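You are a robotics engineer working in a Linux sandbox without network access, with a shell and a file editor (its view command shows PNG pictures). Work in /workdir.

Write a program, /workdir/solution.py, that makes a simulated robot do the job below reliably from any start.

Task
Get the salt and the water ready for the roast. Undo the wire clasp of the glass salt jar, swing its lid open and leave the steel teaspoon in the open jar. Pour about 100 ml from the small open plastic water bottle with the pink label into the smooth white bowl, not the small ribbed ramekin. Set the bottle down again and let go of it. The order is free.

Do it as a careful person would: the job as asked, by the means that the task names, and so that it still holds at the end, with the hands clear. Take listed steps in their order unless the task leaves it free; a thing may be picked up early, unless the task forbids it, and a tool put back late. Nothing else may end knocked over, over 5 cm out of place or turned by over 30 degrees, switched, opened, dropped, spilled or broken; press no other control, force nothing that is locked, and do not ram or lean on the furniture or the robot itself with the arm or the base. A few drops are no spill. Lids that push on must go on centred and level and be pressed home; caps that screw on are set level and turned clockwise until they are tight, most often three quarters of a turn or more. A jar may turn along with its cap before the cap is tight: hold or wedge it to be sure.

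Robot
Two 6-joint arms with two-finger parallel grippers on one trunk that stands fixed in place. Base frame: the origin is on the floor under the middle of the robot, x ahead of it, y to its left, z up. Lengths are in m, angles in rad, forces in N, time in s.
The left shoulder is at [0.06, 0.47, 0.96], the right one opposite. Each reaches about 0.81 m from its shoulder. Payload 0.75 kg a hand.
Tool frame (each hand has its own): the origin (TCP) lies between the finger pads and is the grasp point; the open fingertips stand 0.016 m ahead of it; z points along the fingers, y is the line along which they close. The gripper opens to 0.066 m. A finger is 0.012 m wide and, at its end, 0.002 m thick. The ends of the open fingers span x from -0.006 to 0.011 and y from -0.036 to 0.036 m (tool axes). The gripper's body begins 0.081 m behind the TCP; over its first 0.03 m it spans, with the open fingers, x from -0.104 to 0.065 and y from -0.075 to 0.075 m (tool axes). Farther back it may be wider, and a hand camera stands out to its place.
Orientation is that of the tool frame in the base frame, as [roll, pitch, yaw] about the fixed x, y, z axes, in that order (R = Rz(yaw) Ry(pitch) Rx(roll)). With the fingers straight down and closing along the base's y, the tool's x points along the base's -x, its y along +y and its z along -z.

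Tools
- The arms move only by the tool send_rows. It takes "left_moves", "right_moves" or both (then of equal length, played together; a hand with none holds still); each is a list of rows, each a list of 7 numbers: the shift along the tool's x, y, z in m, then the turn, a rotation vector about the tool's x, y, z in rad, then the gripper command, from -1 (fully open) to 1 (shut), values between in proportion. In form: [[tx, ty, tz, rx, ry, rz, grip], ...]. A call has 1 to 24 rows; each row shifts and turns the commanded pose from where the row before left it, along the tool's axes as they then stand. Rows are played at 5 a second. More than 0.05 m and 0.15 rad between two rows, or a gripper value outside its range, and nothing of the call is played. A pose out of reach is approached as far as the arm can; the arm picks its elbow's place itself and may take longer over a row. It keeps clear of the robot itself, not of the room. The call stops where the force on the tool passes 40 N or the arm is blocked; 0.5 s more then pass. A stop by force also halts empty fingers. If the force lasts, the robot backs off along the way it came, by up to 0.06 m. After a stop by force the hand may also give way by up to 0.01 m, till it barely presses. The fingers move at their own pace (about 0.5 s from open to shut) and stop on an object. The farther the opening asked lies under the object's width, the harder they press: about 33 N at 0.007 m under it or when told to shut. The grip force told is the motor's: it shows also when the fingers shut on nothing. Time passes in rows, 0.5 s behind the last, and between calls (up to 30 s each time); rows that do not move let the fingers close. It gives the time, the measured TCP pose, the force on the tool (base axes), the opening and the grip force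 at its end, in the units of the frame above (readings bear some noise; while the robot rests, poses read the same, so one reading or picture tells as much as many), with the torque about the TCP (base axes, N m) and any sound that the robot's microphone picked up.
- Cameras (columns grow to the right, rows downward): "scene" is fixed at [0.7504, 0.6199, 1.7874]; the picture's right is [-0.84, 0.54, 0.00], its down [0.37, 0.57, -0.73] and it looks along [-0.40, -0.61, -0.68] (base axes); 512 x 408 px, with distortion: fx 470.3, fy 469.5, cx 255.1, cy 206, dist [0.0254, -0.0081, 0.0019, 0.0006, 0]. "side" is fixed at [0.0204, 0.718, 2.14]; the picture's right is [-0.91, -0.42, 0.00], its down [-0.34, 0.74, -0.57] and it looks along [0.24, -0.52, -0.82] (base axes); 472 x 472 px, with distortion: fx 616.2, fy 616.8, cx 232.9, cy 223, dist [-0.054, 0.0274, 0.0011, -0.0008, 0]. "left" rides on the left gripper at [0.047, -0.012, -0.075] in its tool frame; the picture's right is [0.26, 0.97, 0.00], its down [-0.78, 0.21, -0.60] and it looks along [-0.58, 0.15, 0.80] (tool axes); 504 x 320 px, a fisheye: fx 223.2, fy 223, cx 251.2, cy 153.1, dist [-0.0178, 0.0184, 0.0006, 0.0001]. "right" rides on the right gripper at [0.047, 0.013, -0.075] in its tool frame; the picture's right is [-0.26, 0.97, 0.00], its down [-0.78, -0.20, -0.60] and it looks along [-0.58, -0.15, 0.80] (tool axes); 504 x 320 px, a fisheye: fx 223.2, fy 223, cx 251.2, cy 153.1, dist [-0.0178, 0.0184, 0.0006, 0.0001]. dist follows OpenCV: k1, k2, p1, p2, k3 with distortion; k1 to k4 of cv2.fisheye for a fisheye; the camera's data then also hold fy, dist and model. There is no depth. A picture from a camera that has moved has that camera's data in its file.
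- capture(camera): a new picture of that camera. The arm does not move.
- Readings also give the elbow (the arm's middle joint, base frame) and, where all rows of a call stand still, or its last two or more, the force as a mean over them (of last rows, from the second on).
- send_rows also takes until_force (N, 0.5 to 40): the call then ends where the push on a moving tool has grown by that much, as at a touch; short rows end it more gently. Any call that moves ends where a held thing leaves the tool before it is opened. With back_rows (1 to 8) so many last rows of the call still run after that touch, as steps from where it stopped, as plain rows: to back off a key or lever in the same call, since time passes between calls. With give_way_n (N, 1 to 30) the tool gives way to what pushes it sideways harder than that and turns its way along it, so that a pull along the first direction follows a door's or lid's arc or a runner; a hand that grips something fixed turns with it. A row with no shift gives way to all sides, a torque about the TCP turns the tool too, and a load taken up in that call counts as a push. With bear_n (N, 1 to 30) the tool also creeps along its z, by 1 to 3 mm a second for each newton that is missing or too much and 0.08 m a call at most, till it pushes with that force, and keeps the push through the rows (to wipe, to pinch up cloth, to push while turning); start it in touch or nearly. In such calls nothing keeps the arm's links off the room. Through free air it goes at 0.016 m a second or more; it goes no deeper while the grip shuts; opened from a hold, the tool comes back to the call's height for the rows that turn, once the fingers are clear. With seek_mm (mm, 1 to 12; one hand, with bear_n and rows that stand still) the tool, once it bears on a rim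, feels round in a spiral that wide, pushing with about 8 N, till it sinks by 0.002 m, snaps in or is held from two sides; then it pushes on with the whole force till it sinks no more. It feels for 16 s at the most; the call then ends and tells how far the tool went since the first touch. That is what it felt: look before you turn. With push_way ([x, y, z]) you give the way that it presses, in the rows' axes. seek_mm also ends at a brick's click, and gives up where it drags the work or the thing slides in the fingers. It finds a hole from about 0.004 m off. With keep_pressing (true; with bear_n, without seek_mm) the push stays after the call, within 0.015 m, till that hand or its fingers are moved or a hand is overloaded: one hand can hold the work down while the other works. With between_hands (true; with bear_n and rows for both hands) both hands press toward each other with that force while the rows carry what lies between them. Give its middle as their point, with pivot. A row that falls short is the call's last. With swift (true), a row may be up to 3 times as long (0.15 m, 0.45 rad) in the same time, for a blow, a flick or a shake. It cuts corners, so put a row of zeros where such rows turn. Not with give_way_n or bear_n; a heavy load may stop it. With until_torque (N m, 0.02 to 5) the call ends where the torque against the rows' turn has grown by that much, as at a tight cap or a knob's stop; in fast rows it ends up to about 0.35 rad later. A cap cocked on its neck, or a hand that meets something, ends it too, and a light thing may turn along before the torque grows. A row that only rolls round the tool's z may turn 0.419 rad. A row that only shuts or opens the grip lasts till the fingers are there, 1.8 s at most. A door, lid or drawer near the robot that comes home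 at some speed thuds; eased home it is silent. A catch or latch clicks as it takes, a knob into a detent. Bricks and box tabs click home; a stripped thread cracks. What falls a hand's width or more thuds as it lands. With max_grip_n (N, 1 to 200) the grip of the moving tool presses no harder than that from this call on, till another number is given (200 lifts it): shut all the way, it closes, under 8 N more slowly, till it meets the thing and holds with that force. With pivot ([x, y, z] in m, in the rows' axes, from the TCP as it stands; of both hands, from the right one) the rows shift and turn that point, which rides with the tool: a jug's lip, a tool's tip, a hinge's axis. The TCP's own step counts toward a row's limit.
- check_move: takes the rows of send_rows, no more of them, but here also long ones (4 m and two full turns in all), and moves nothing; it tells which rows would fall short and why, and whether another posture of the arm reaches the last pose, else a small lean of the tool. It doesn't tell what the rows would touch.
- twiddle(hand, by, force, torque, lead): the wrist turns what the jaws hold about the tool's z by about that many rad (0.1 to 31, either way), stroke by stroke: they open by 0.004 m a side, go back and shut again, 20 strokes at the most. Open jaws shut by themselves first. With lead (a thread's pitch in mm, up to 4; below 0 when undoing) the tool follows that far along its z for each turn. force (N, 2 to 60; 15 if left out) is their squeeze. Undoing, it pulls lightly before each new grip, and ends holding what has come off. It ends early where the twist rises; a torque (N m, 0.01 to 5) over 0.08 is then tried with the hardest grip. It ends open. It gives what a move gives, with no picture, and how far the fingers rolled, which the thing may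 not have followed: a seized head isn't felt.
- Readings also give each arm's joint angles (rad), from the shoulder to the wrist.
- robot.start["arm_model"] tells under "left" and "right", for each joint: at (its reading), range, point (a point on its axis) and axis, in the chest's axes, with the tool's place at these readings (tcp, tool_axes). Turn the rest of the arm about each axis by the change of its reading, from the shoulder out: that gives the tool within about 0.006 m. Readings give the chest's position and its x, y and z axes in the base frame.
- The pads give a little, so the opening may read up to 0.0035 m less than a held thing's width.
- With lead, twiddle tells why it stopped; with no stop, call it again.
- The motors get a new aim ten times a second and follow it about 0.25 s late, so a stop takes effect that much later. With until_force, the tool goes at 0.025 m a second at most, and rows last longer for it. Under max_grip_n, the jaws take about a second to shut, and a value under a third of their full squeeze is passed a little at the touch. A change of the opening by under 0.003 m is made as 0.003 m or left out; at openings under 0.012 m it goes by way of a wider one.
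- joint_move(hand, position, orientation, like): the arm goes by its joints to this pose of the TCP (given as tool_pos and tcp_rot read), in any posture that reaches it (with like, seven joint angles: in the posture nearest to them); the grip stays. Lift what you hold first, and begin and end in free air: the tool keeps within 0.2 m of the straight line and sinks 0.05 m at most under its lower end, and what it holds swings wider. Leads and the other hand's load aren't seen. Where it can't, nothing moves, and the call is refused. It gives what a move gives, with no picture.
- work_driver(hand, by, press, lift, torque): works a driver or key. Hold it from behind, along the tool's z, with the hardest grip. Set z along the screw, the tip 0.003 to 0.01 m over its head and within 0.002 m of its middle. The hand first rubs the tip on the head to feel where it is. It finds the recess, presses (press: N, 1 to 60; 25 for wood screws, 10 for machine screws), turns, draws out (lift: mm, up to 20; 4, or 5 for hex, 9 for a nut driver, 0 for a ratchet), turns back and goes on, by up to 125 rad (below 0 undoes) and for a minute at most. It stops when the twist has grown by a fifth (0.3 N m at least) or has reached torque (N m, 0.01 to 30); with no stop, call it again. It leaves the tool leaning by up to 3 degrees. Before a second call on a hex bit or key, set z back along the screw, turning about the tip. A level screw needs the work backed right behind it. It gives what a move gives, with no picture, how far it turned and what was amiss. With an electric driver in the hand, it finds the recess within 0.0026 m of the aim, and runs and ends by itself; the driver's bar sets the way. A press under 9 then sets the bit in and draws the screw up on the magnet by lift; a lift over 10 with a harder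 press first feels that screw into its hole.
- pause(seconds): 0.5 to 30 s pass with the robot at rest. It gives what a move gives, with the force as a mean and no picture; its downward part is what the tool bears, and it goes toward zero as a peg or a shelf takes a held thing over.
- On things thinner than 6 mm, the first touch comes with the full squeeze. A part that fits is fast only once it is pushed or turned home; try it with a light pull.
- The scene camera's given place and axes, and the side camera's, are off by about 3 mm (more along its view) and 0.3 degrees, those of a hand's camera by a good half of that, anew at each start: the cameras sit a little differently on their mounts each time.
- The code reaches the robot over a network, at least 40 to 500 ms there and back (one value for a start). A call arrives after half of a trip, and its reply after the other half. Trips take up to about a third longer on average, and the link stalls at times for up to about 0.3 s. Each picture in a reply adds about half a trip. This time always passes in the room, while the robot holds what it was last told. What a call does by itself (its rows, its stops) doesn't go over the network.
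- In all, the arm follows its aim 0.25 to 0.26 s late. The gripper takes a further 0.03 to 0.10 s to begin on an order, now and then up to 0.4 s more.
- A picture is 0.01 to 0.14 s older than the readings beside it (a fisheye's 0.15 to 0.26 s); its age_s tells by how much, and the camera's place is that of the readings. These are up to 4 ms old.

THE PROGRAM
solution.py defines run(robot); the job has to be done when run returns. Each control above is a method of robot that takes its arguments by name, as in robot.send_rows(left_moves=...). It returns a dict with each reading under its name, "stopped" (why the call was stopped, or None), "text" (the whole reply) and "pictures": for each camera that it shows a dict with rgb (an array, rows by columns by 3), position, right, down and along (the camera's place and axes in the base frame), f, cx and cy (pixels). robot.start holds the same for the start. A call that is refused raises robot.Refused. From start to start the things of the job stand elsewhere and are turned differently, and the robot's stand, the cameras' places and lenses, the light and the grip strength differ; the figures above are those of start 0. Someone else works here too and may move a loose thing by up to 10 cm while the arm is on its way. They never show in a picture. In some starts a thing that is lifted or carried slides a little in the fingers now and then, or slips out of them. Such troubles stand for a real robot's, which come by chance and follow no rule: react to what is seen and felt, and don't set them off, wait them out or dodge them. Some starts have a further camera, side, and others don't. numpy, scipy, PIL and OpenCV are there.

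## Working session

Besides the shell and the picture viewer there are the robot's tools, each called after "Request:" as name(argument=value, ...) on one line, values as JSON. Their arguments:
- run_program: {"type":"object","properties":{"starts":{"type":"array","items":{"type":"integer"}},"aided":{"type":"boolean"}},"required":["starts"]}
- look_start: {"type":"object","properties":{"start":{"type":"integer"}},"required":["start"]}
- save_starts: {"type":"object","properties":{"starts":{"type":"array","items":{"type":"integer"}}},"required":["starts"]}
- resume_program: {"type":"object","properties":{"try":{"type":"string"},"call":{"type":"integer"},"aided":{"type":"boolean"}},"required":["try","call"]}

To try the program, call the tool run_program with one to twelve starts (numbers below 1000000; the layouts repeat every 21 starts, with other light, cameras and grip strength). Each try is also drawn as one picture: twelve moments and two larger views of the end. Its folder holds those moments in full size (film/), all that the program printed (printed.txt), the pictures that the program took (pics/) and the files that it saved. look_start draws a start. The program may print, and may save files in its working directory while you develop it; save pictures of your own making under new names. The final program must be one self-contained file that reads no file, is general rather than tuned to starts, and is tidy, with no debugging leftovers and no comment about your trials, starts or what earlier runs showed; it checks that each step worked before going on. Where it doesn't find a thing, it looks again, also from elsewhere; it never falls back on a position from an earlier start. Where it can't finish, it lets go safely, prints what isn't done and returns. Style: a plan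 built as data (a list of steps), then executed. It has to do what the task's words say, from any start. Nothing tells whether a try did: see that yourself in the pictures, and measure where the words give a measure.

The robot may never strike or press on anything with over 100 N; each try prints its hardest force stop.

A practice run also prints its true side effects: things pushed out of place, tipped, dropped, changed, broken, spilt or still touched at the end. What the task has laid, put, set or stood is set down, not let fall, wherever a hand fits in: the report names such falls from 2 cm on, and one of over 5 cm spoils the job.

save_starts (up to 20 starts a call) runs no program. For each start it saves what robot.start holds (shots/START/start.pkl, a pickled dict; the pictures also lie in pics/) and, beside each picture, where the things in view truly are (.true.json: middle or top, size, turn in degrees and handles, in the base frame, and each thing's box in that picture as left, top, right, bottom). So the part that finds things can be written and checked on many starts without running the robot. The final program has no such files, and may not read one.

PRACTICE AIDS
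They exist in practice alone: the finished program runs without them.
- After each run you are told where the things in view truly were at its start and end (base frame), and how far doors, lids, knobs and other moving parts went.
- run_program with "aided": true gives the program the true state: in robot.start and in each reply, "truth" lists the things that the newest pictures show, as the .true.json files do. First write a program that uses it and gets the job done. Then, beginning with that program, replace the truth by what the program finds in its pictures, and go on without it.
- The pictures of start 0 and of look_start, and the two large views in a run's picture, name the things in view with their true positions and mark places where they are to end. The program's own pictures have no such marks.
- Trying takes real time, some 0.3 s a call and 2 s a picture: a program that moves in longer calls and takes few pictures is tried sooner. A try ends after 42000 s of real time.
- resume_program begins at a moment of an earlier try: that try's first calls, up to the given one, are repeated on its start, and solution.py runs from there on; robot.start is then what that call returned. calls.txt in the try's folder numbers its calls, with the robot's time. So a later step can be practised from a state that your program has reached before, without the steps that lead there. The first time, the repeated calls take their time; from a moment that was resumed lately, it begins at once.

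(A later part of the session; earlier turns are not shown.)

```bash
cd /workdir; cat > tools_list.py <<'E'
import json,glob,pickle,numpy as np
for s in range(21):
    T={}
    for f in glob.glob(f'shots/{s}/pics/*.true.json'):
        for t in json.load(open(f))['things']:
            T.setdefault(t['name'],t)
    d=pickle.load(open(f'shots/{s}/start.pkl','rb'))
    print('--',s,list(d['pictures']),'chest',d['chest position'],'L',d['left_tool_pos'],'R',d['right_tool_pos'], 'scene', d['pictures']['scene']['position'], d['pictures']['scene']['rgb'].shape,d['pictures']['scene']['f'])
    for n in ['salt jar','wire clasp','salt jar lid','teaspoon','water bottle','white bowl','water bottle cap']:
        t=T.get(n)
        if t: print('   ',n,{k:v for k,v in t.items() if k not in('name','box','moves','tilt','shut_open','now')})
        else: print('   ',n,'MISSING')
    print('    others',[n for n in T if n not in ['salt jar','wire clasp','salt jar lid','teaspoon','water bottle','white bowl','water bottle cap']])
E
python3 tools_list.py
```

```text
-- 0 ['scene', 'right', 'left', 'side'] chest [0.0, -0.0, 0.9602] L [0.3007, 0.4698, 1.1584] R [0.2685, -0.2316, 1.2192] scene [0.7504 0.6199 1.7874] (408, 512, 3) 470.3
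    salt jar {'centre': [0.381, -0.154, 0.954], 'size': [0.098, 0.098, 0.128], 'yaw': -86.0, 'foot_top_z': [0.89, 1.018]}
    wire clasp {'centre': [0.324, -0.158, 1.029], 'handles': [[0.321, -0.158, 1.045]], 'axis': [0.07, -1.0, 0.0], 'pivot': [0.325, -0.158, 1.003]}
    salt jar lid {'centre': [0.381, -0.154, 1.03], 'handles': [[0.335, -0.157, 1.033]], 'axis': [-0.07, 1.0, 0.0], 'pivot': [0.435, -0.15, 1.023]}
    teaspoon {'centre': [0.372, 0.078, 0.897], 'size': [0.14, 0.029, 0.014], 'yaw': 45.0, 'foot_top_z': [0.89, 0.904], 'handles': [[0.358, 0.064, 0.897]]}
    water bottle {'centre': [0.371, 0.182, 0.971], 'size': [0.058, 0.058, 0.163], 'yaw': 89.0, 'foot_top_z': [0.89, 1.053]}
    white bowl {'centre': [0.687, -0.089, 0.925], 'size': [0.156, 0.152, 0.069], 'yaw': -69.0, 'foot_top_z': [0.89, 0.959]}
    water bottle cap {'centre': [0.45, 0.27, 0.898], 'size': [0.031, 0.031, 0.016], 'yaw': -180.0, 'foot_top_z': [0.89, 0.906]}
    others ['potato chunk', 'rosemary sprig', 'green pepper strip']
-- 1 ['scene', 'right', 'left', 'side'] chest [0.0001, 0.0001, 0.96] L [0.3005, 0.4694, 1.158] R [0.2683, -0.2309, 1.2199] scene [0.1064 0.9188 1.9512] (408, 512, 3) 547.3
    salt jar {'centre': [0.478, -0.149, 0.954], 'size': [0.098, 0.098, 0.128], 'yaw': -25.0, 'foot_top_z': [0.89, 1.018]}
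    wire clasp {'centre': [0.454, -0.201, 1.029], 'handles': [[0.453, -0.204, 1.045]], 'axis': [0.91, -0.42, 0.0], 'pivot': [0.455, -0.2, 1.003]}
    salt jar lid {'centre': [0.478, -0.149, 1.03], 'handles': [[0.459, -0.191, 1.033]], 'axis': [-0.91, 0.42, 0.0], 'pivot': [0.5, -0.1, 1.023]}
    teaspoon {'centre': [0.461, 0.04, 0.897], 'size': [0.14, 0.029, 0.014], 'yaw': 120.0, 'foot_top_z': [0.89, 0.904], 'handles': [[0.471, 0.023, 0.897]]}
    water bottle {'centre': [0.63, 0.018, 0.971], 'size': [0.058, 0.058, 0.163], 'yaw': 37.0, 'foot_top_z': [0.89, 1.053]}
    white bowl {'centre': [0.714, -0.177, 0.925], 'size': [0.156, 0.152, 0.069], 'yaw': 101.0, 'foot_top_z': [0.89, 0.959]}
    water bottle cap MISSING
    others ['potato chunk', 'rosemary sprig', 'green pepper strip', 'red onion slice']
-- 2 ['scene', 'right', 'left', 'side'] chest [-0.0001, -0.0, 0.9599] L [0.3006, 0.4698, 1.1581] R [0.3006, -0.47, 1.1585] scene [1.372  0.5704 1.8434] (408, 512, 3) 547.3
    salt jar {'centre': [0.457, -0.123, 0.954], 'size': [0.098, 0.098, 0.128], 'yaw': 178.0, 'foot_top_z': [0.89, 1.018]}
    wire clasp {'centre': [0.458, -0.066, 1.029], 'handles': [[0.459, -0.063, 1.045]], 'axis': [-1.0, 0.03, 0.0], 'pivot': [0.458, -0.067, 1.003]}
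    salt jar lid {'centre': [0.457, -0.123, 1.03], 'handles': [[0.458, -0.077, 1.033]], 'axis': [1.0, -0.03, 0.0], 'pivot': [0.456, -0.177, 1.023]}
    teaspoon {'centre': [0.374, -0.083, 0.897], 'size': [0.14, 0.029, 0.014], 'yaw': 93.0, 'foot_top_z': [0.89, 0.904], 'handles': [[0.375, -0.102, 0.897]]}
    water bottle {'centre': [0.463, 0.162, 0.971], 'size': [0.058, 0.058, 0.163], 'yaw': 120.0, 'foot_top_z': [0.89, 1.053]}
    white bowl {'centre': [0.681, -0.125, 0.925], 'size': [0.156, 0.152, 0.069], 'yaw': 160.0, 'foot_top_z': [0.89, 0.959]}
    water bottle cap MISSING
    others ['potato chunk', 'rosemary sprig', 'red onion slice', 'green pepper strip', 'white onion slice', 'tomato wedge']
-- 3 ['scene', 'right', 'left', 'side'] chest [0.0, -0.0001, 0.9599] L [0.3005, 0.4698, 1.1577] R [0.3008, -0.4698, 1.1582] scene [ 0.9759 -0.5317  1.6523] (408, 512, 3) 427.8
    salt jar {'centre': [0.404, -0.014, 0.954], 'size': [0.098, 0.098, 0.128], 'yaw': 144.0, 'foot_top_z': [0.89, 1.018]}
    wire clasp {'centre': [0.438, 0.032, 1.029], 'handles': [[0.44, 0.034, 1.045]], 'axis': [-0.8, 0.59, 0.0], 'pivot': [0.437, 0.031, 1.003]}
    salt jar lid {'centre': [0.404, -0.014, 1.03], 'handles': [[0.431, 0.023, 1.033]], 'axis': [0.8, -0.59, 0.0], 'pivot': [0.372, -0.057, 1.023]}
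    teaspoon {'centre': [0.371, 0.224, 0.897], 'size': [0.14, 0.029, 0.014], 'yaw': 106.0, 'foot_top_z': [0.89, 0.904], 'handles': [[0.376, 0.205, 0.897]]}
    water bottle {'centre': [0.546, 0.317, 0.971], 'size': [0.058, 0.058, 0.163], 'yaw': -25.0, 'foot_top_z': [0.89, 1.053]}
    white bowl {'centre': [0.615, 0.074, 0.925], 'size': [0.156, 0.152, 0.069], 'yaw': -171.0, 'foot_top_z': [0.89, 0.959]}
    water bottle cap MISSING
    others ['rosemary sprig', 'tomato wedge', 'white onion slice', 'red pepper strip', 'potato chunk']
-- 4 ['scene', 'right', 'left', 'side'] chest [0.0, -0.0001, 0.9599] L [0.3003, 0.4704, 1.1575] R [0.3003, -0.4692, 1.1579] scene [ 0.4212 -0.8184  1.5895] (408, 512, 3) 547.3
    salt jar {'centre': [0.46, -0.02, 0.954], 'size': [0.098, 0.098, 0.128], 'yaw': -90.0, 'foot_top_z': [0.89, 1.018]}
    wire clasp {'centre': [0.403, -0.02, 1.029], 'handles': [[0.4, -0.02, 1.045]], 'axis': [0.0, -1.0, 0.0], 'pivot': [0.404, -0.02, 1.003]}
    salt jar lid {'centre': [0.46, -0.02, 1.03], 'handles': [[0.414, -0.02, 1.033]], 'axis': [0.0, 1.0, 0.0], 'pivot': [0.514, -0.02, 1.023]}
    teaspoon {'centre': [0.409, 0.116, 0.897], 'size': [0.14, 0.029, 0.014], 'yaw': 105.0, 'foot_top_z': [0.89, 0.904], 'handles': [[0.414, 0.097, 0.897]]}
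    water bottle {'centre': [0.46, 0.322, 0.971], 'size': [0.058, 0.058, 0.163], 'yaw': -19.0, 'foot_top_z': [0.89, 1.053]}
    white bowl {'centre': [0.63, 0.013, 0.925], 'size': [0.156, 0.152, 0.069], 'yaw': -157.0, 'foot_top_z': [0.89, 0.959]}
    water bottle cap MISSING
    others ['rosemary sprig', 'tomato wedge', 'white onion slice', 'red pepper strip', 'potato chunk']
-- 5 ['scene', 'right', 'left', 'side'] chest [-0.0002, 0.0, 0.9601] L [0.3004, 0.4699, 1.1583] R [0.3001, -0.4698, 1.1582] scene [ 0.6527 -0.7377  1.6557] (408, 512, 3) 494.9
    salt jar {'centre': [0.313, -0.017, 0.954], 'size': [0.098, 0.098, 0.128], 'yaw': 145.0, 'foot_top_z': [0.89, 1.018]}
    wire clasp {'centre': [0.345, 0.03, 1.029], 'handles': [[0.347, 0.032, 1.045]], 'axis': [-0.82, 0.57, 0.0], 'pivot': [0.345, 0.029, 1.003]}
    salt jar lid {'centre': [0.313, -0.017, 1.03], 'handles': [[0.339, 0.021, 1.033]], 'axis': [0.82, -0.57, 0.0], 'pivot': [0.282, -0.061, 1.023]}
    teaspoon {'centre': [0.458, 0.082, 0.897], 'size': [0.14, 0.029, 0.014], 'yaw': -47.0, 'foot_top_z': [0.89, 0.904], 'handles': [[0.445, 0.096, 0.897]]}
    water bottle {'centre': [0.365, 0.206, 0.971], 'size': [0.058, 0.058, 0.163], 'yaw': -50.0, 'foot_top_z': [0.89, 1.053]}
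    white bowl {'centre': [0.675, 0.066, 0.925], 'size': [0.156, 0.152, 0.069], 'yaw': 33.0, 'foot_top_z': [0.89, 0.959]}
    water bottle cap MISSING
    others ['rosemary sprig', 'tomato wedge', 'white onion slice', 'red pepper strip', 'potato chunk']
-- 6 ['scene', 'right', 'left', 'side'] chest [0.0, 0.0001, 0.9599] L [0.3004, 0.4696, 1.1581] R [0.3007, -0.4699, 1.1586] scene [ 0.1687 -0.6543  1.7525] (408, 512, 3) 547.3
    salt jar {'centre': [0.395, -0.042, 0.954], 'size': [0.098, 0.098, 0.128], 'yaw': -86.0, 'foot_top_z': [0.89, 1.018]}
    wire clasp {'centre': [0.338, -0.046, 1.029], 'handles': [[0.335, -0.046, 1.045]], 'axis': [0.07, -1.0, 0.0], 'pivot': [0.339, -0.046, 1.003]}
    salt jar lid {'centre': [0.395, -0.042, 1.03], 'handles': [[0.349, -0.045, 1.033]], 'axis': [-0.07, 1.0, 0.0], 'pivot': [0.449, -0.038, 1.023]}
    teaspoon {'centre': [0.364, 0.091, 0.897], 'size': [0.14, 0.029, 0.014], 'yaw': 49.0, 'foot_top_z': [0.89, 0.904], 'handles': [[0.351, 0.076, 0.897]]}
    water bottle {'centre': [0.563, 0.282, 0.971], 'size': [0.058, 0.058, 0.163], 'yaw': 65.0, 'foot_top_z': [0.89, 1.053]}
    white bowl {'centre': [0.639, 0.023, 0.925], 'size': [0.156, 0.152, 0.069], 'yaw': 26.0, 'foot_top_z': [0.89, 0.959]}
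    water bottle cap MISSING
    others ['white onion slice', 'rosemary sprig', 'potato chunk', 'red pepper strip', 'tomato wedge', 'green pepper strip']
-- 7 ['scene', 'right', 'left', 'side'] chest [-0.0, -0.0, 0.96] L [0.3003, 0.4697, 1.1577] R [0.3001, -0.4702, 1.1582] scene [ 0.6449 -0.761   1.6189] (408, 512, 3) 547.3
    salt jar {'centre': [0.411, -0.059, 0.954], 'size': [0.098, 0.098, 0.128], 'yaw': 60.0, 'foot_top_z': [0.89, 1.018]}
    wire clasp {'centre': [0.46, -0.087, 1.029], 'handles': [[0.463, -0.089, 1.045]], 'axis': [0.5, 0.87, 0.0], 'pivot': [0.46, -0.087, 1.003]}
    salt jar lid {'centre': [0.411, -0.059, 1.03], 'handles': [[0.451, -0.082, 1.033]], 'axis': [-0.5, -0.87, 0.0], 'pivot': [0.364, -0.032, 1.023]}
    teaspoon {'centre': [0.446, 0.123, 0.897], 'size': [0.14, 0.029, 0.014], 'yaw': -56.0, 'foot_top_z': [0.89, 0.904], 'handles': [[0.435, 0.139, 0.897]]}
    water bottle {'centre': [0.557, 0.284, 0.971], 'size': [0.058, 0.058, 0.163], 'yaw': 64.0, 'foot_top_z': [0.89, 1.053]}
    white bowl {'centre': [0.591, 0.03, 0.925], 'size': [0.156, 0.152, 0.069], 'yaw': 87.0, 'foot_top_z': [0.89, 0.959]}
    water bottle cap MISSING
    others ['white onion slice', 'rosemary sprig', 'potato chunk', 'red pepper strip', 'tomato wedge', 'green pepper strip']
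-- 8 ['scene', 'right', 'left', 'side'] chest [0.0001, 0.0, 0.96] L [0.3004, 0.4703, 1.1576] R [0.3006, -0.4707, 1.1581] scene [ 0.9381 -0.5957  1.6211] (408, 512, 3) 407.3
    salt jar {'centre': [0.352, 0.006, 0.954], 'size': [0.098, 0.098, 0.128], 'yaw': -33.0, 'foot_top_z': [0.89, 1.018]}
    wire clasp {'centre': [0.321, -0.042, 1.029], 'handles': [[0.319, -0.044, 1.045]], 'axis': [0.84, -0.54, 0.0], 'pivot': [0.322, -0.041, 1.003]}
    salt jar lid {'centre': [0.352, 0.006, 1.03], 'handles': [[0.327, -0.033, 1.033]], 'axis': [-0.84, 0.54, 0.0], 'pivot': [0.381, 0.051, 1.023]}
    teaspoon {'centre': [0.34, 0.193, 0.897], 'size': [0.14, 0.029, 0.014], 'yaw': 29.0, 'foot_top_z': [0.89, 0.904], 'handles': [[0.323, 0.184, 0.897]]}
    water bottle {'centre': [0.493, 0.261, 0.971], 'size': [0.058, 0.058, 0.163], 'yaw': 7.0, 'foot_top_z': [0.89, 1.053]}
    white bowl {'centre': [0.687, 0.089, 0.925], 'size': [0.156, 0.152, 0.069], 'yaw': -86.0, 'foot_top_z': [0.89, 0.959]}
    water bottle cap MISSING
    others ['rosemary sprig', 'tomato wedge', 'white onion slice', 'red pepper strip', 'potato chunk']
-- 9 ['scene', 'right', 'left', 'side'] chest [0.0001, 0.0001, 0.9602] L [0.3004, 0.4705, 1.1578] R [0.3006, -0.4696, 1.1577] scene [ 0.7006 -0.603   1.7757] (408, 512, 3) 501.6
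    salt jar {'centre': [0.434, 0.018, 0.954], 'size': [0.098, 0.098, 0.128], 'yaw': -83.0, 'foot_top_z': [0.89, 1.018]}
    wire clasp {'centre': [0.377, 0.011, 1.029], 'handles': [[0.374, 0.011, 1.045]], 'axis': [0.12, -0.99, 0.0], 'pivot': [0.378, 0.011, 1.003]}
    salt jar lid {'centre': [0.434, 0.018, 1.03], 'handles': [[0.388, 0.012, 1.033]], 'axis': [-0.12, 0.99, 0.0], 'pivot': [0.488, 0.025, 1.023]}
    teaspoon {'centre': [0.388, 0.231, 0.897], 'size': [0.14, 0.029, 0.014], 'yaw': -11.0, 'foot_top_z': [0.89, 0.904], 'handles': [[0.369, 0.235, 0.897]]}
    water bottle {'centre': [0.48, 0.319, 0.971], 'size': [0.058, 0.058, 0.163], 'yaw': 25.0, 'foot_top_z': [0.89, 1.053]}
    white bowl {'centre': [0.615, 0.091, 0.925], 'size': [0.156, 0.152, 0.069], 'yaw': -174.0, 'foot_top_z': [0.89, 0.959]}
    water bottle cap MISSING
    others ['rosemary sprig', 'tomato wedge', 'white onion slice', 'red pepper strip', 'potato chunk']
-- 10 ['scene', 'right', 'left', 'side'] chest [-0.0001, 0.0, 0.9599] L [0.3006, 0.4693, 1.1583] R [0.3001, -0.4695, 1.1582] scene [1.1813 0.1873 1.6468] (408, 512, 3) 431.7
    salt jar {'centre': [0.466, 0.004, 0.954], 'size': [0.098, 0.098, 0.128], 'yaw': -165.0, 'foot_top_z': [0.89, 1.018]}
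    wire clasp {'centre': [0.451, 0.059, 1.029], 'handles': [[0.45, 0.062, 1.045]], 'axis': [-0.96, -0.27, 0.0], 'pivot': [0.451, 0.058, 1.003]}
    salt jar lid {'centre': [0.466, 0.004, 1.03], 'handles': [[0.454, 0.048, 1.033]], 'axis': [0.96, 0.27, 0.0], 'pivot': [0.48, -0.048, 1.023]}
    teaspoon {'centre': [0.342, 0.155, 0.897], 'size': [0.14, 0.029, 0.014], 'yaw': -6.0, 'foot_top_z': [0.89, 0.904], 'handles': [[0.323, 0.157, 0.897]]}
    water bottle {'centre': [0.424, 0.239, 0.971], 'size': [0.058, 0.058, 0.163], 'yaw': 91.0, 'foot_top_z': [0.89, 1.053]}
    white bowl {'centre': [0.64, 0.074, 0.925], 'size': [0.156, 0.152, 0.069], 'yaw': -99.0, 'foot_top_z': [0.89, 0.959]}
    water bottle cap MISSING
    others ['rosemary sprig', 'tomato wedge', 'white onion slice', 'red pepper strip', 'potato chunk']
-- 11 ['scene', 'right', 'left', 'side'] chest [-0.0, 0.0, 0.9601] L [0.3001, 0.4697, 1.158] R [0.2801, -0.2169, 1.2192] scene [0.591  0.8052 1.6287] (408, 512, 3) 509.1
    salt jar {'centre': [0.404, -0.134, 0.954], 'size': [0.098, 0.098, 0.128], 'yaw': -87.0, 'foot_top_z': [0.89, 1.018]}
    wire clasp {'centre': [0.347, -0.137, 1.029], 'handles': [[0.344, -0.137, 1.045]], 'axis': [0.04, -1.0, 0.0], 'pivot': [0.348, -0.137, 1.003]}
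    salt jar lid {'centre': [0.404, -0.134, 1.03], 'handles': [[0.358, -0.136, 1.033]], 'axis': [-0.04, 1.0, 0.0], 'pivot': [0.458, -0.132, 1.023]}
    teaspoon {'centre': [0.361, -0.021, 0.897], 'size': [0.14, 0.029, 0.014], 'yaw': -160.0, 'foot_top_z': [0.89, 0.904], 'handles': [[0.379, -0.014, 0.897]]}
    water bottle {'centre': [0.587, 0.086, 0.971], 'size': [0.058, 0.058, 0.163], 'yaw': -95.0, 'foot_top_z': [0.89, 1.053]}
    white bowl {'centre': [0.666, -0.074, 0.925], 'size': [0.156, 0.152, 0.069], 'yaw': -67.0, 'foot_top_z': [0.89, 0.959]}
    water bottle cap {'centre': [0.45, 0.27, 0.898], 'size': [0.031, 0.031, 0.016], 'yaw': 180.0, 'foot_top_z': [0.89, 0.906]}
    others ['potato chunk', 'rosemary sprig', 'green pepper strip']
-- 12 ['scene', 'right', 'left', 'side'] chest [-0.0001, -0.0001, 0.9602] L [0.3007, 0.4701, 1.158] R [0.3007, -0.4704, 1.1582] scene [ 1.1599 -0.3047  1.731 ] (408, 512, 3) 472.7
    salt jar {'centre': [0.456, 0.04, 0.954], 'size': [0.098, 0.098, 0.128], 'yaw': -162.0, 'foot_top_z': [0.89, 1.018]}
    wire clasp {'centre': [0.439, 0.094, 1.029], 'handles': [[0.438, 0.097, 1.045]], 'axis': [-0.95, -0.3, 0.0], 'pivot': [0.439, 0.093, 1.003]}
    salt jar lid {'centre': [0.456, 0.04, 1.03], 'handles': [[0.442, 0.084, 1.033]], 'axis': [0.95, 0.3, 0.0], 'pivot': [0.472, -0.011, 1.023]}
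    teaspoon {'centre': [0.461, 0.199, 0.897], 'size': [0.14, 0.029, 0.014], 'yaw': -40.0, 'foot_top_z': [0.89, 0.904], 'handles': [[0.446, 0.211, 0.897]]}
    water bottle {'centre': [0.379, 0.333, 0.971], 'size': [0.058, 0.058, 0.163], 'yaw': 64.0, 'foot_top_z': [0.89, 1.053]}
    white bowl {'centre': [0.686, 0.093, 0.925], 'size': [0.156, 0.152, 0.069], 'yaw': 73.0, 'foot_top_z': [0.89, 0.959]}
    water bottle cap MISSING
    others ['tomato wedge', 'rosemary sprig', 'white onion slice', 'red pepper strip', 'potato chunk']
-- 13 ['scene', 'right', 'left', 'side'] chest [-0.0001, 0.0001, 0.96] L [0.3007, 0.4695, 1.1583] R [0.2708, -0.229, 1.2191] scene [ 0.4747 -0.8396  1.8946] (408, 512, 3) 547.3
    salt jar {'centre': [0.387, -0.161, 0.954], 'size': [0.098, 0.098, 0.128], 'yaw': -114.0, 'foot_top_z': [0.89, 1.018]}
    wire clasp {'centre': [0.335, -0.138, 1.029], 'handles': [[0.332, -0.137, 1.045]], 'axis': [-0.4, -0.92, 0.0], 'pivot': [0.336, -0.139, 1.003]}
    salt jar lid {'centre': [0.387, -0.161, 1.03], 'handles': [[0.345, -0.143, 1.033]], 'axis': [0.4, 0.92, 0.0], 'pivot': [0.436, -0.183, 1.023]}
    teaspoon {'centre': [0.489, 0.071, 0.897], 'size': [0.14, 0.029, 0.014], 'yaw': -46.0, 'foot_top_z': [0.89, 0.904], 'handles': [[0.476, 0.085, 0.897]]}
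    water bottle {'centre': [0.594, 0.116, 0.971], 'size': [0.058, 0.058, 0.163], 'yaw': -166.0, 'foot_top_z': [0.89, 1.053]}
    white bowl {'centre': [0.687, -0.138, 0.925], 'size': [0.156, 0.152, 0.069], 'yaw': -80.0, 'foot_top_z': [0.89, 0.959]}
    water bottle cap MISSING
    others ['potato chunk', 'rosemary sprig', 'green pepper strip', 'red onion slice']
-- 14 ['scene', 'right', 'left', 'side'] chest [0.0, -0.0, 0.96] L [0.3005, 0.4701, 1.158] R [0.3004, -0.4699, 1.1586] scene [ 1.1976 -0.6059  1.8775] (408, 512, 3) 547.3
    salt jar {'centre': [0.364, -0.006, 0.954], 'size': [0.098, 0.098, 0.128], 'yaw': -85.0, 'foot_top_z': [0.89, 1.018]}
    wire clasp {'centre': [0.307, -0.011, 1.029], 'handles': [[0.304, -0.011, 1.045]], 'axis': [0.08, -1.0, 0.0], 'pivot': [0.308, -0.011, 1.003]}
    salt jar lid {'centre': [0.364, -0.006, 1.03], 'handles': [[0.318, -0.01, 1.033]], 'axis': [-0.08, 1.0, 0.0], 'pivot': [0.418, -0.002, 1.023]}
    teaspoon {'centre': [0.398, 0.177, 0.897], 'size': [0.14, 0.029, 0.014], 'yaw': -92.0, 'foot_top_z': [0.89, 0.904], 'handles': [[0.399, 0.196, 0.897]]}
    water bottle {'centre': [0.48, 0.31, 0.971], 'size': [0.058, 0.058, 0.163], 'yaw': 119.0, 'foot_top_z': [0.89, 1.053]}
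    white bowl {'centre': [0.592, 0.062, 0.925], 'size': [0.156, 0.152, 0.069], 'yaw': 12.0, 'foot_top_z': [0.89, 0.959]}
    water bottle cap MISSING
    others ['rosemary sprig', 'tomato wedge', 'white onion slice', 'red pepper strip', 'potato chunk']
-- 15 ['scene', 'right', 'left', 'side'] chest [0.0001, -0.0001, 0.9598] L [0.3006, 0.2918, 1.2197] R [0.3005, -0.4697, 1.159] scene [ 1.09   -0.402   1.7734] (408, 512, 3) 417.7
    salt jar {'centre': [0.353, 0.118, 0.954], 'size': [0.098, 0.098, 0.128], 'yaw': 88.0, 'foot_top_z': [0.89, 1.018]}
    wire clasp {'centre': [0.41, 0.116, 1.029], 'handles': [[0.413, 0.116, 1.045]], 'axis': [0.04, 1.0, 0.0], 'pivot': [0.409, 0.116, 1.003]}
    salt jar lid {'centre': [0.353, 0.118, 1.03], 'handles': [[0.399, 0.116, 1.033]], 'axis': [-0.04, -1.0, 0.0], 'pivot': [0.299, 0.12, 1.023]}
    teaspoon {'centre': [0.488, 0.26, 0.897], 'size': [0.14, 0.029, 0.014], 'yaw': 65.0, 'foot_top_z': [0.89, 0.904], 'handles': [[0.48, 0.242, 0.897]]}
    water bottle {'centre': [0.382, 0.274, 0.971], 'size': [0.058, 0.058, 0.163], 'yaw': 71.0, 'foot_top_z': [0.89, 1.053]}
    white bowl {'centre': [0.69, 0.175, 0.925], 'size': [0.156, 0.152, 0.069], 'yaw': -156.0, 'foot_top_z': [0.89, 0.959]}
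    water bottle cap MISSING
    others ['tomato wedge', 'potato chunk', 'rosemary sprig', 'red onion slice']
-- 16 ['scene', 'right', 'left', 'side'] chest [-0.0001, -0.0001, 0.9599] L [0.3003, 0.4705, 1.158] R [0.2681, -0.2322, 1.22] scene [0.7532 1.0343 1.8044] (408, 512, 3) 547.3
    salt jar {'centre': [0.45, -0.22, 0.954], 'size': [0.098, 0.098, 0.128], 'yaw': -128.0, 'foot_top_z': [0.89, 1.018]}
    wire clasp {'centre': [0.405, -0.185, 1.029], 'handles': [[0.402, -0.183, 1.045]], 'axis': [-0.61, -0.79, 0.0], 'pivot': [0.406, -0.186, 1.003]}
    salt jar lid {'centre': [0.45, -0.22, 1.03], 'handles': [[0.414, -0.192, 1.033]], 'axis': [0.61, 0.79, 0.0], 'pivot': [0.493, -0.253, 1.023]}
    teaspoon {'centre': [0.438, 0.031, 0.897], 'size': [0.14, 0.029, 0.014], 'yaw': 175.0, 'foot_top_z': [0.89, 0.904], 'handles': [[0.457, 0.03, 0.897]]}
    water bottle {'centre': [0.569, 0.055, 0.971], 'size': [0.058, 0.058, 0.163], 'yaw': 111.0, 'foot_top_z': [0.89, 1.053]}
    white bowl {'centre': [0.623, -0.176, 0.925], 'size': [0.156, 0.152, 0.069], 'yaw': 94.0, 'foot_top_z': [0.89, 0.959]}
    water bottle cap MISSING
    others ['potato chunk', 'rosemary sprig', 'green pepper strip']
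-- 17 ['scene', 'right', 'left', 'side'] chest [-0.0, 0.0, 0.9601] L [0.3005, 0.4701, 1.1586] R [0.3009, -0.4705, 1.1586] scene [1.1749 0.1728 1.588 ] (408, 512, 3) 418.9
    salt jar {'centre': [0.427, 0.07, 0.954], 'size': [0.098, 0.098, 0.128], 'yaw': 94.0, 'foot_top_z': [0.89, 1.018]}
    wire clasp {'centre': [0.484, 0.074, 1.029], 'handles': [[0.487, 0.074, 1.045]], 'axis': [-0.07, 1.0, 0.0], 'pivot': [0.483, 0.074, 1.003]}
    salt jar lid {'centre': [0.427, 0.07, 1.03], 'handles': [[0.473, 0.073, 1.033]], 'axis': [0.07, -1.0, 0.0], 'pivot': [0.373, 0.066, 1.023]}
    teaspoon {'centre': [0.343, 0.206, 0.897], 'size': [0.14, 0.029, 0.014], 'yaw': 148.0, 'foot_top_z': [0.89, 0.904], 'handles': [[0.36, 0.196, 0.897]]}
    water bottle {'centre': [0.486, 0.315, 0.971], 'size': [0.058, 0.058, 0.163], 'yaw': 180.0, 'foot_top_z': [0.89, 1.053]}
    white bowl {'centre': [0.6, 0.15, 0.925], 'size': [0.156, 0.152, 0.069], 'yaw': 106.0, 'foot_top_z': [0.89, 0.959]}
    water bottle cap MISSING
    others ['tomato wedge', 'potato chunk', 'rosemary sprig', 'red onion slice']
-- 18 ['scene', 'right', 'left', 'side'] chest [0.0, -0.0001, 0.9601] L [0.3006, 0.4704, 1.158] R [0.3004, -0.4699, 1.158] scene [ 0.6911 -0.6974  1.7075] (408, 512, 3) 534.1
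    salt jar {'centre': [0.384, -0.119, 0.954], 'size': [0.098, 0.098, 0.128], 'yaw': 93.0, 'foot_top_z': [0.89, 1.018]}
    wire clasp {'centre': [0.441, -0.116, 1.029], 'handles': [[0.444, -0.116, 1.045]], 'axis': [-0.06, 1.0, 0.0], 'pivot': [0.44, -0.116, 1.003]}
    salt jar lid {'centre': [0.384, -0.119, 1.03], 'handles': [[0.43, -0.116, 1.033]], 'axis': [0.06, -1.0, 0.0], 'pivot': [0.33, -0.122, 1.023]}
    teaspoon {'centre': [0.405, 0.003, 0.897], 'size': [0.14, 0.029, 0.014], 'yaw': -31.0, 'foot_top_z': [0.89, 0.904], 'handles': [[0.388, 0.013, 0.897]]}
    water bottle {'centre': [0.586, 0.169, 0.971], 'size': [0.058, 0.058, 0.163], 'yaw': 152.0, 'foot_top_z': [0.89, 1.053]}
    white bowl {'centre': [0.671, -0.158, 0.925], 'size': [0.156, 0.152, 0.069], 'yaw': 90.0, 'foot_top_z': [0.89, 0.959]}
    water bottle cap MISSING
    others ['potato chunk', 'rosemary sprig', 'red onion slice', 'green pepper strip', 'white onion slice', 'tomato wedge']
-- 19 ['scene', 'right', 'left', 'side'] chest [0.0, 0.0001, 0.96] L [0.3003, 0.4703, 1.1583] R [0.3003, -0.4697, 1.1583] scene [ 0.2248 -0.6599  1.7661] (408, 512, 3) 547.3
    salt jar {'centre': [0.606, -0.093, 0.954], 'size': [0.098, 0.098, 0.128], 'yaw': 86.0, 'foot_top_z': [0.89, 1.018]}
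    wire clasp {'centre': [0.663, -0.097, 1.029], 'handles': [[0.666, -0.097, 1.045]], 'axis': [0.07, 1.0, 0.0], 'pivot': [0.662, -0.097, 1.003]}
    salt jar lid {'centre': [0.606, -0.093, 1.03], 'handles': [[0.652, -0.096, 1.033]], 'axis': [-0.07, -1.0, 0.0], 'pivot': [0.552, -0.089, 1.023]}
    teaspoon {'centre': [0.406, -0.009, 0.897], 'size': [0.14, 0.029, 0.014], 'yaw': 94.0, 'foot_top_z': [0.89, 0.904], 'handles': [[0.407, -0.028, 0.897]]}
    water bottle {'centre': [0.507, 0.272, 0.971], 'size': [0.058, 0.058, 0.163], 'yaw': -89.0, 'foot_top_z': [0.89, 1.053]}
    white bowl {'centre': [0.629, 0.056, 0.925], 'size': [0.156, 0.152, 0.069], 'yaw': 175.0, 'foot_top_z': [0.89, 0.959]}
    water bottle cap MISSING
    others ['white onion slice', 'rosemary sprig', 'potato chunk', 'red pepper strip', 'tomato wedge', 'green pepper strip']
-- 20 ['scene', 'right', 'left', 'side'] chest [0.0, 0.0001, 0.9599] L [0.3004, 0.4697, 1.1585] R [0.3003, -0.4692, 1.1582] scene [ 0.8142 -0.6493  1.6405] (408, 512, 3) 446.5
    salt jar {'centre': [0.331, -0.03, 0.954], 'size': [0.098, 0.098, 0.128], 'yaw': -22.0, 'foot_top_z': [0.89, 1.018]}
    wire clasp {'centre': [0.309, -0.083, 1.029], 'handles': [[0.308, -0.086, 1.045]], 'axis': [0.93, -0.38, 0.0], 'pivot': [0.31, -0.082, 1.003]}
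    salt jar lid {'centre': [0.331, -0.03, 1.03], 'handles': [[0.314, -0.073, 1.033]], 'axis': [-0.93, 0.38, 0.0], 'pivot': [0.351, 0.02, 1.023]}
    teaspoon {'centre': [0.424, 0.15, 0.897], 'size': [0.14, 0.029, 0.014], 'yaw': -15.0, 'foot_top_z': [0.89, 0.904], 'handles': [[0.405, 0.155, 0.897]]}
    water bottle {'centre': [0.349, 0.297, 0.971], 'size': [0.058, 0.058, 0.163], 'yaw': -175.0, 'foot_top_z': [0.89, 1.053]}
    white bowl {'centre': [0.647, 0.04, 0.925], 'size': [0.156, 0.152, 0.069], 'yaw': -92.0, 'foot_top_z': [0.89, 0.959]}
    water bottle cap MISSING
    others ['rosemary sprig', 'tomato wedge', 'white onion slice', 'red pepper strip', 'potato chunk']
```

```bash
cd /workdir; mkdir -p v; cat > montage.py <<'E'
import sys,cv2,numpy as np
def montage(ims,cols,out,scale=1.0,labels=None):
    h=max(i.shape[0] for i in ims); w=max(i.shape[1] for i in ims)
    rows=(len(ims)+cols-1)//cols
    M=np.zeros((rows*h,cols*w,3),np.uint8)
    for k,i in enumerate(ims):
        i=i.copy()
        if labels: cv2.putText(i,str(labels[k]),(4,16),cv2.FONT_HERSHEY_SIMPLEX,0.55,(0,255,255),2)
        M[k//cols*h:k//cols*h+i.shape[0],k%cols*w:k%cols*w+i.shape[1]]=i
    if scale!=1: M=cv2.resize(M,None,fx=scale,fy=scale,interpolation=cv2.INTER_CUBIC if scale>1 else cv2.INTER_AREA)
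    cv2.imwrite(out,M)
if __name__=='__main__':
    out=sys.argv[1]; cols=int(sys.argv[2]); sc=float(sys.argv[3]); fs=sys.argv[4:]
    montage([cv2.imread(f) for f in fs],cols,out,sc,[f.split('/')[-1][:-4] if len(set(x.split('/')[-1] for x in fs))>1 else f.split('/')[-3] for f in fs])
E
python3 montage.py v/a.png 3 1 shots/{0..8}/pics/000_scene.png; python3 montage.py v/b.png 3 1 shots/{9..20}/pics/000_scene.png
```

```text
(no output)
```

View /workdir/v/a.png

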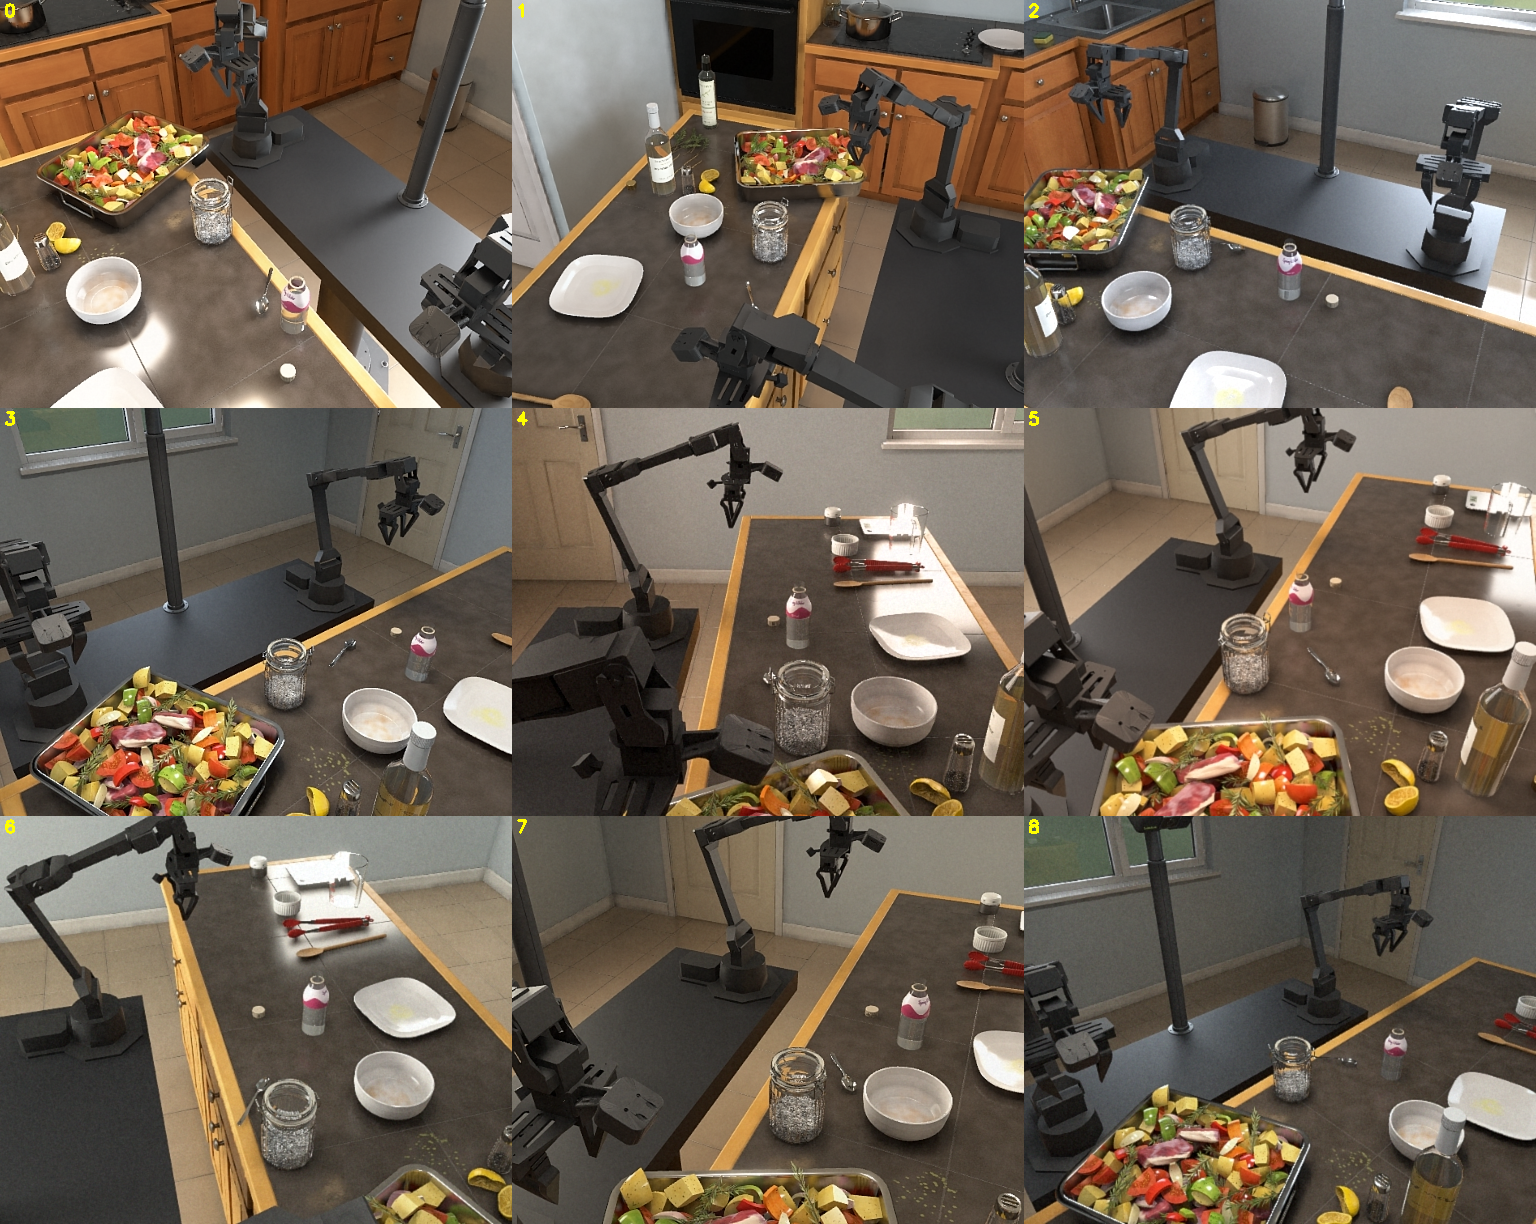

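View /workdir/v/b.png

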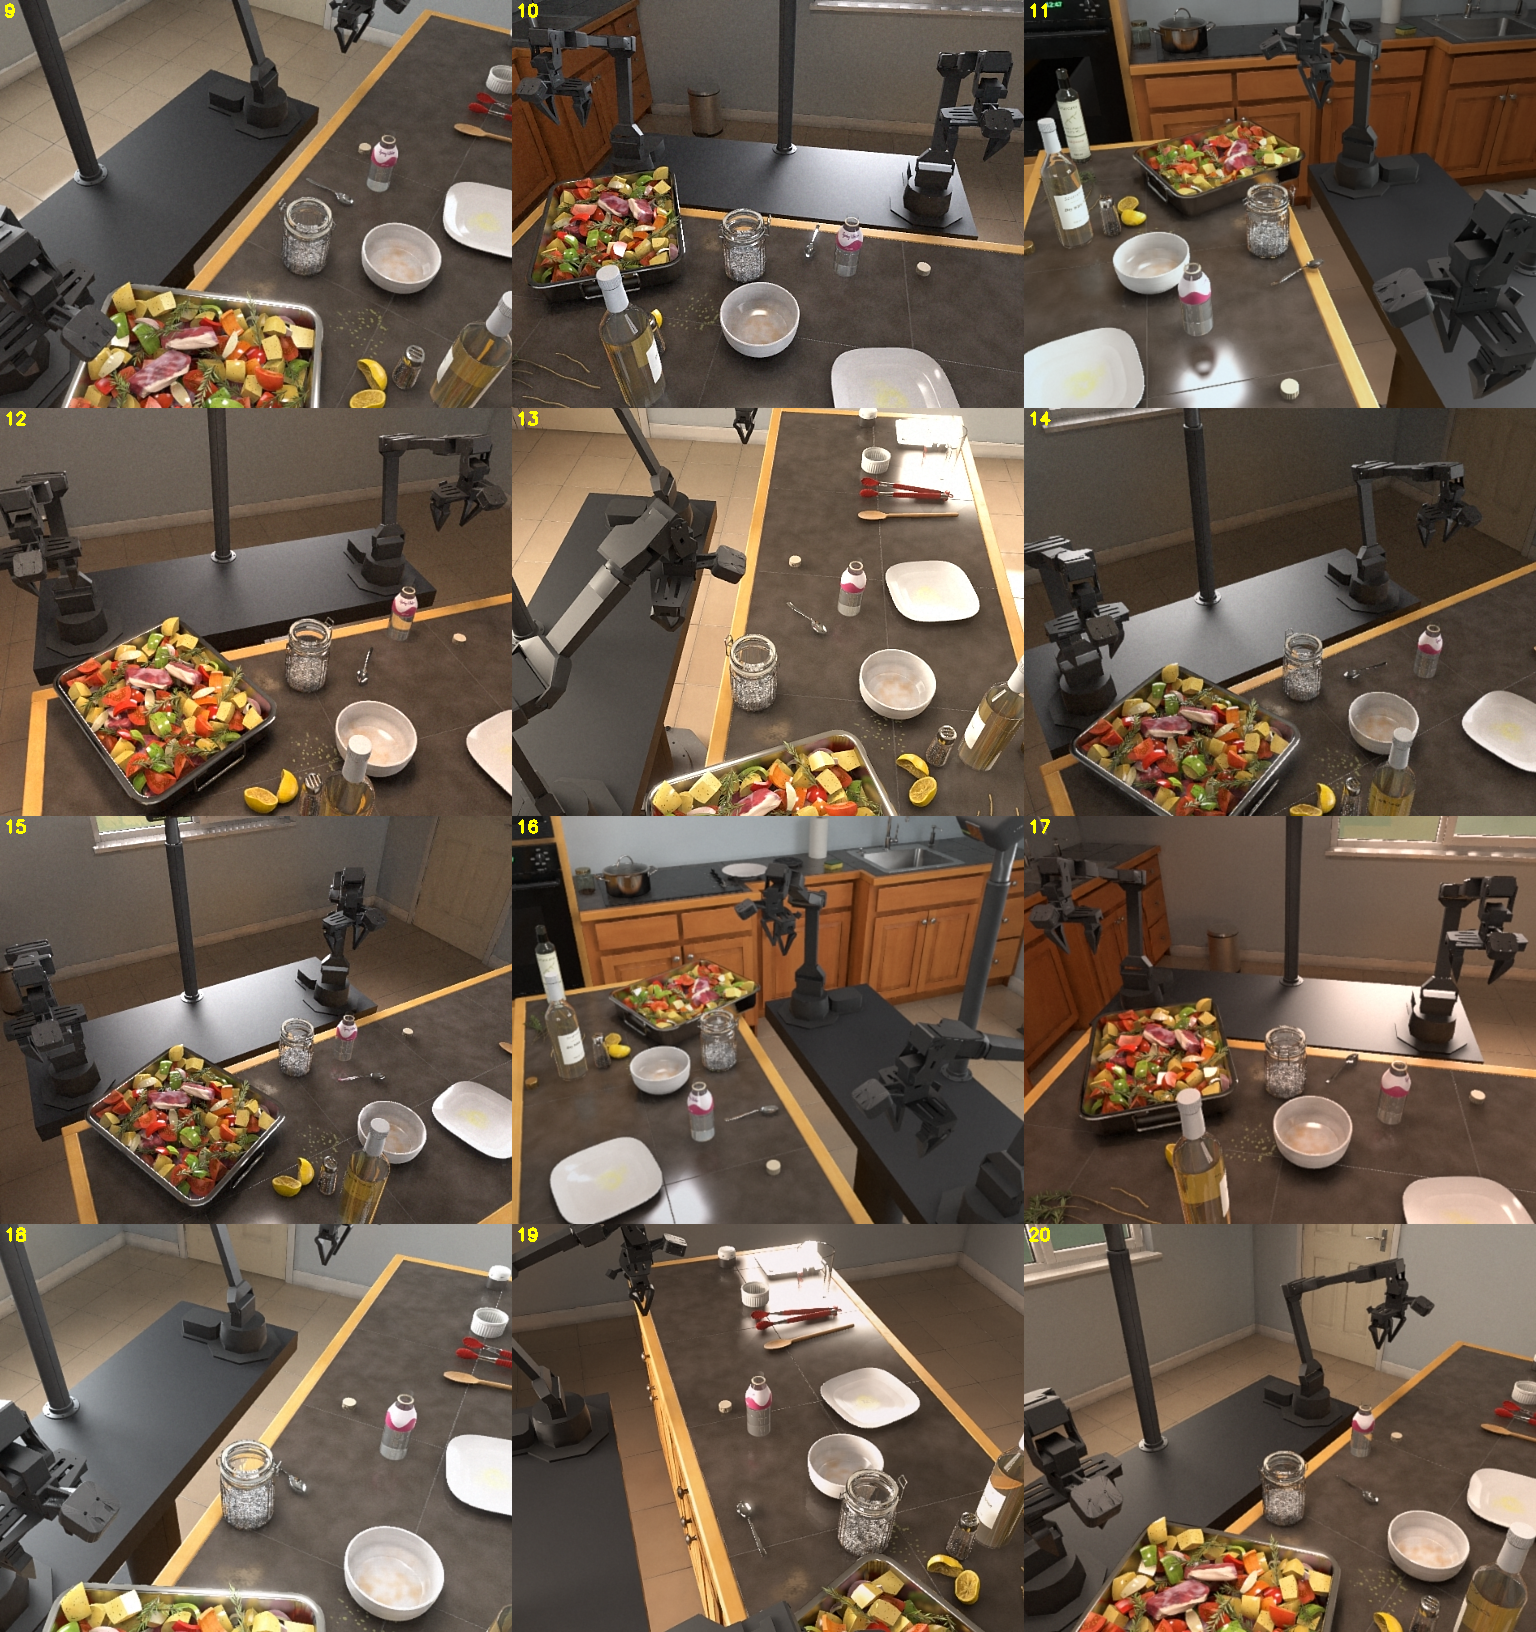

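```bash
cd /workdir; python3 montage.py v/a.png 4 0.8 shots/{0..11}/pics/000_side.png; cat > zoom.py <<'E'
import json,cv2,numpy as np,sys
from montage import montage
name=sys.argv[1]; R=int(sys.argv[2]); sc=int(sys.argv[3])
ims=[];lab=[]
for s in range(21):
  for cam in sys.argv[4:]:
    T=json.load(open(f'shots/{s}/pics/000_{cam}.true.json'))['things']
    im=cv2.imread(f'shots/{s}/pics/000_{cam}.png')
    for t in T:
        if t['name']==name:
            b=t['box'];cx=(b[0]+b[2])//2;cy=(b[1]+b[3])//2-8
            p=cv2.copyMakeBorder(im,R+10,R+10,R+10,R+10,cv2.BORDER_CONSTANT)
            ims.append(cv2.resize(p[cy+10:cy+10+2*R,cx+10:cx+10+2*R],None,fx=sc,fy=sc,interpolation=cv2.INTER_CUBIC));lab.append(f'{s}{cam}')
montage(ims[:12],4,'v/b.png',1,lab)
E
python3 zoom.py 'salt jar' 48 4 scene
```

```text
(no output)
```

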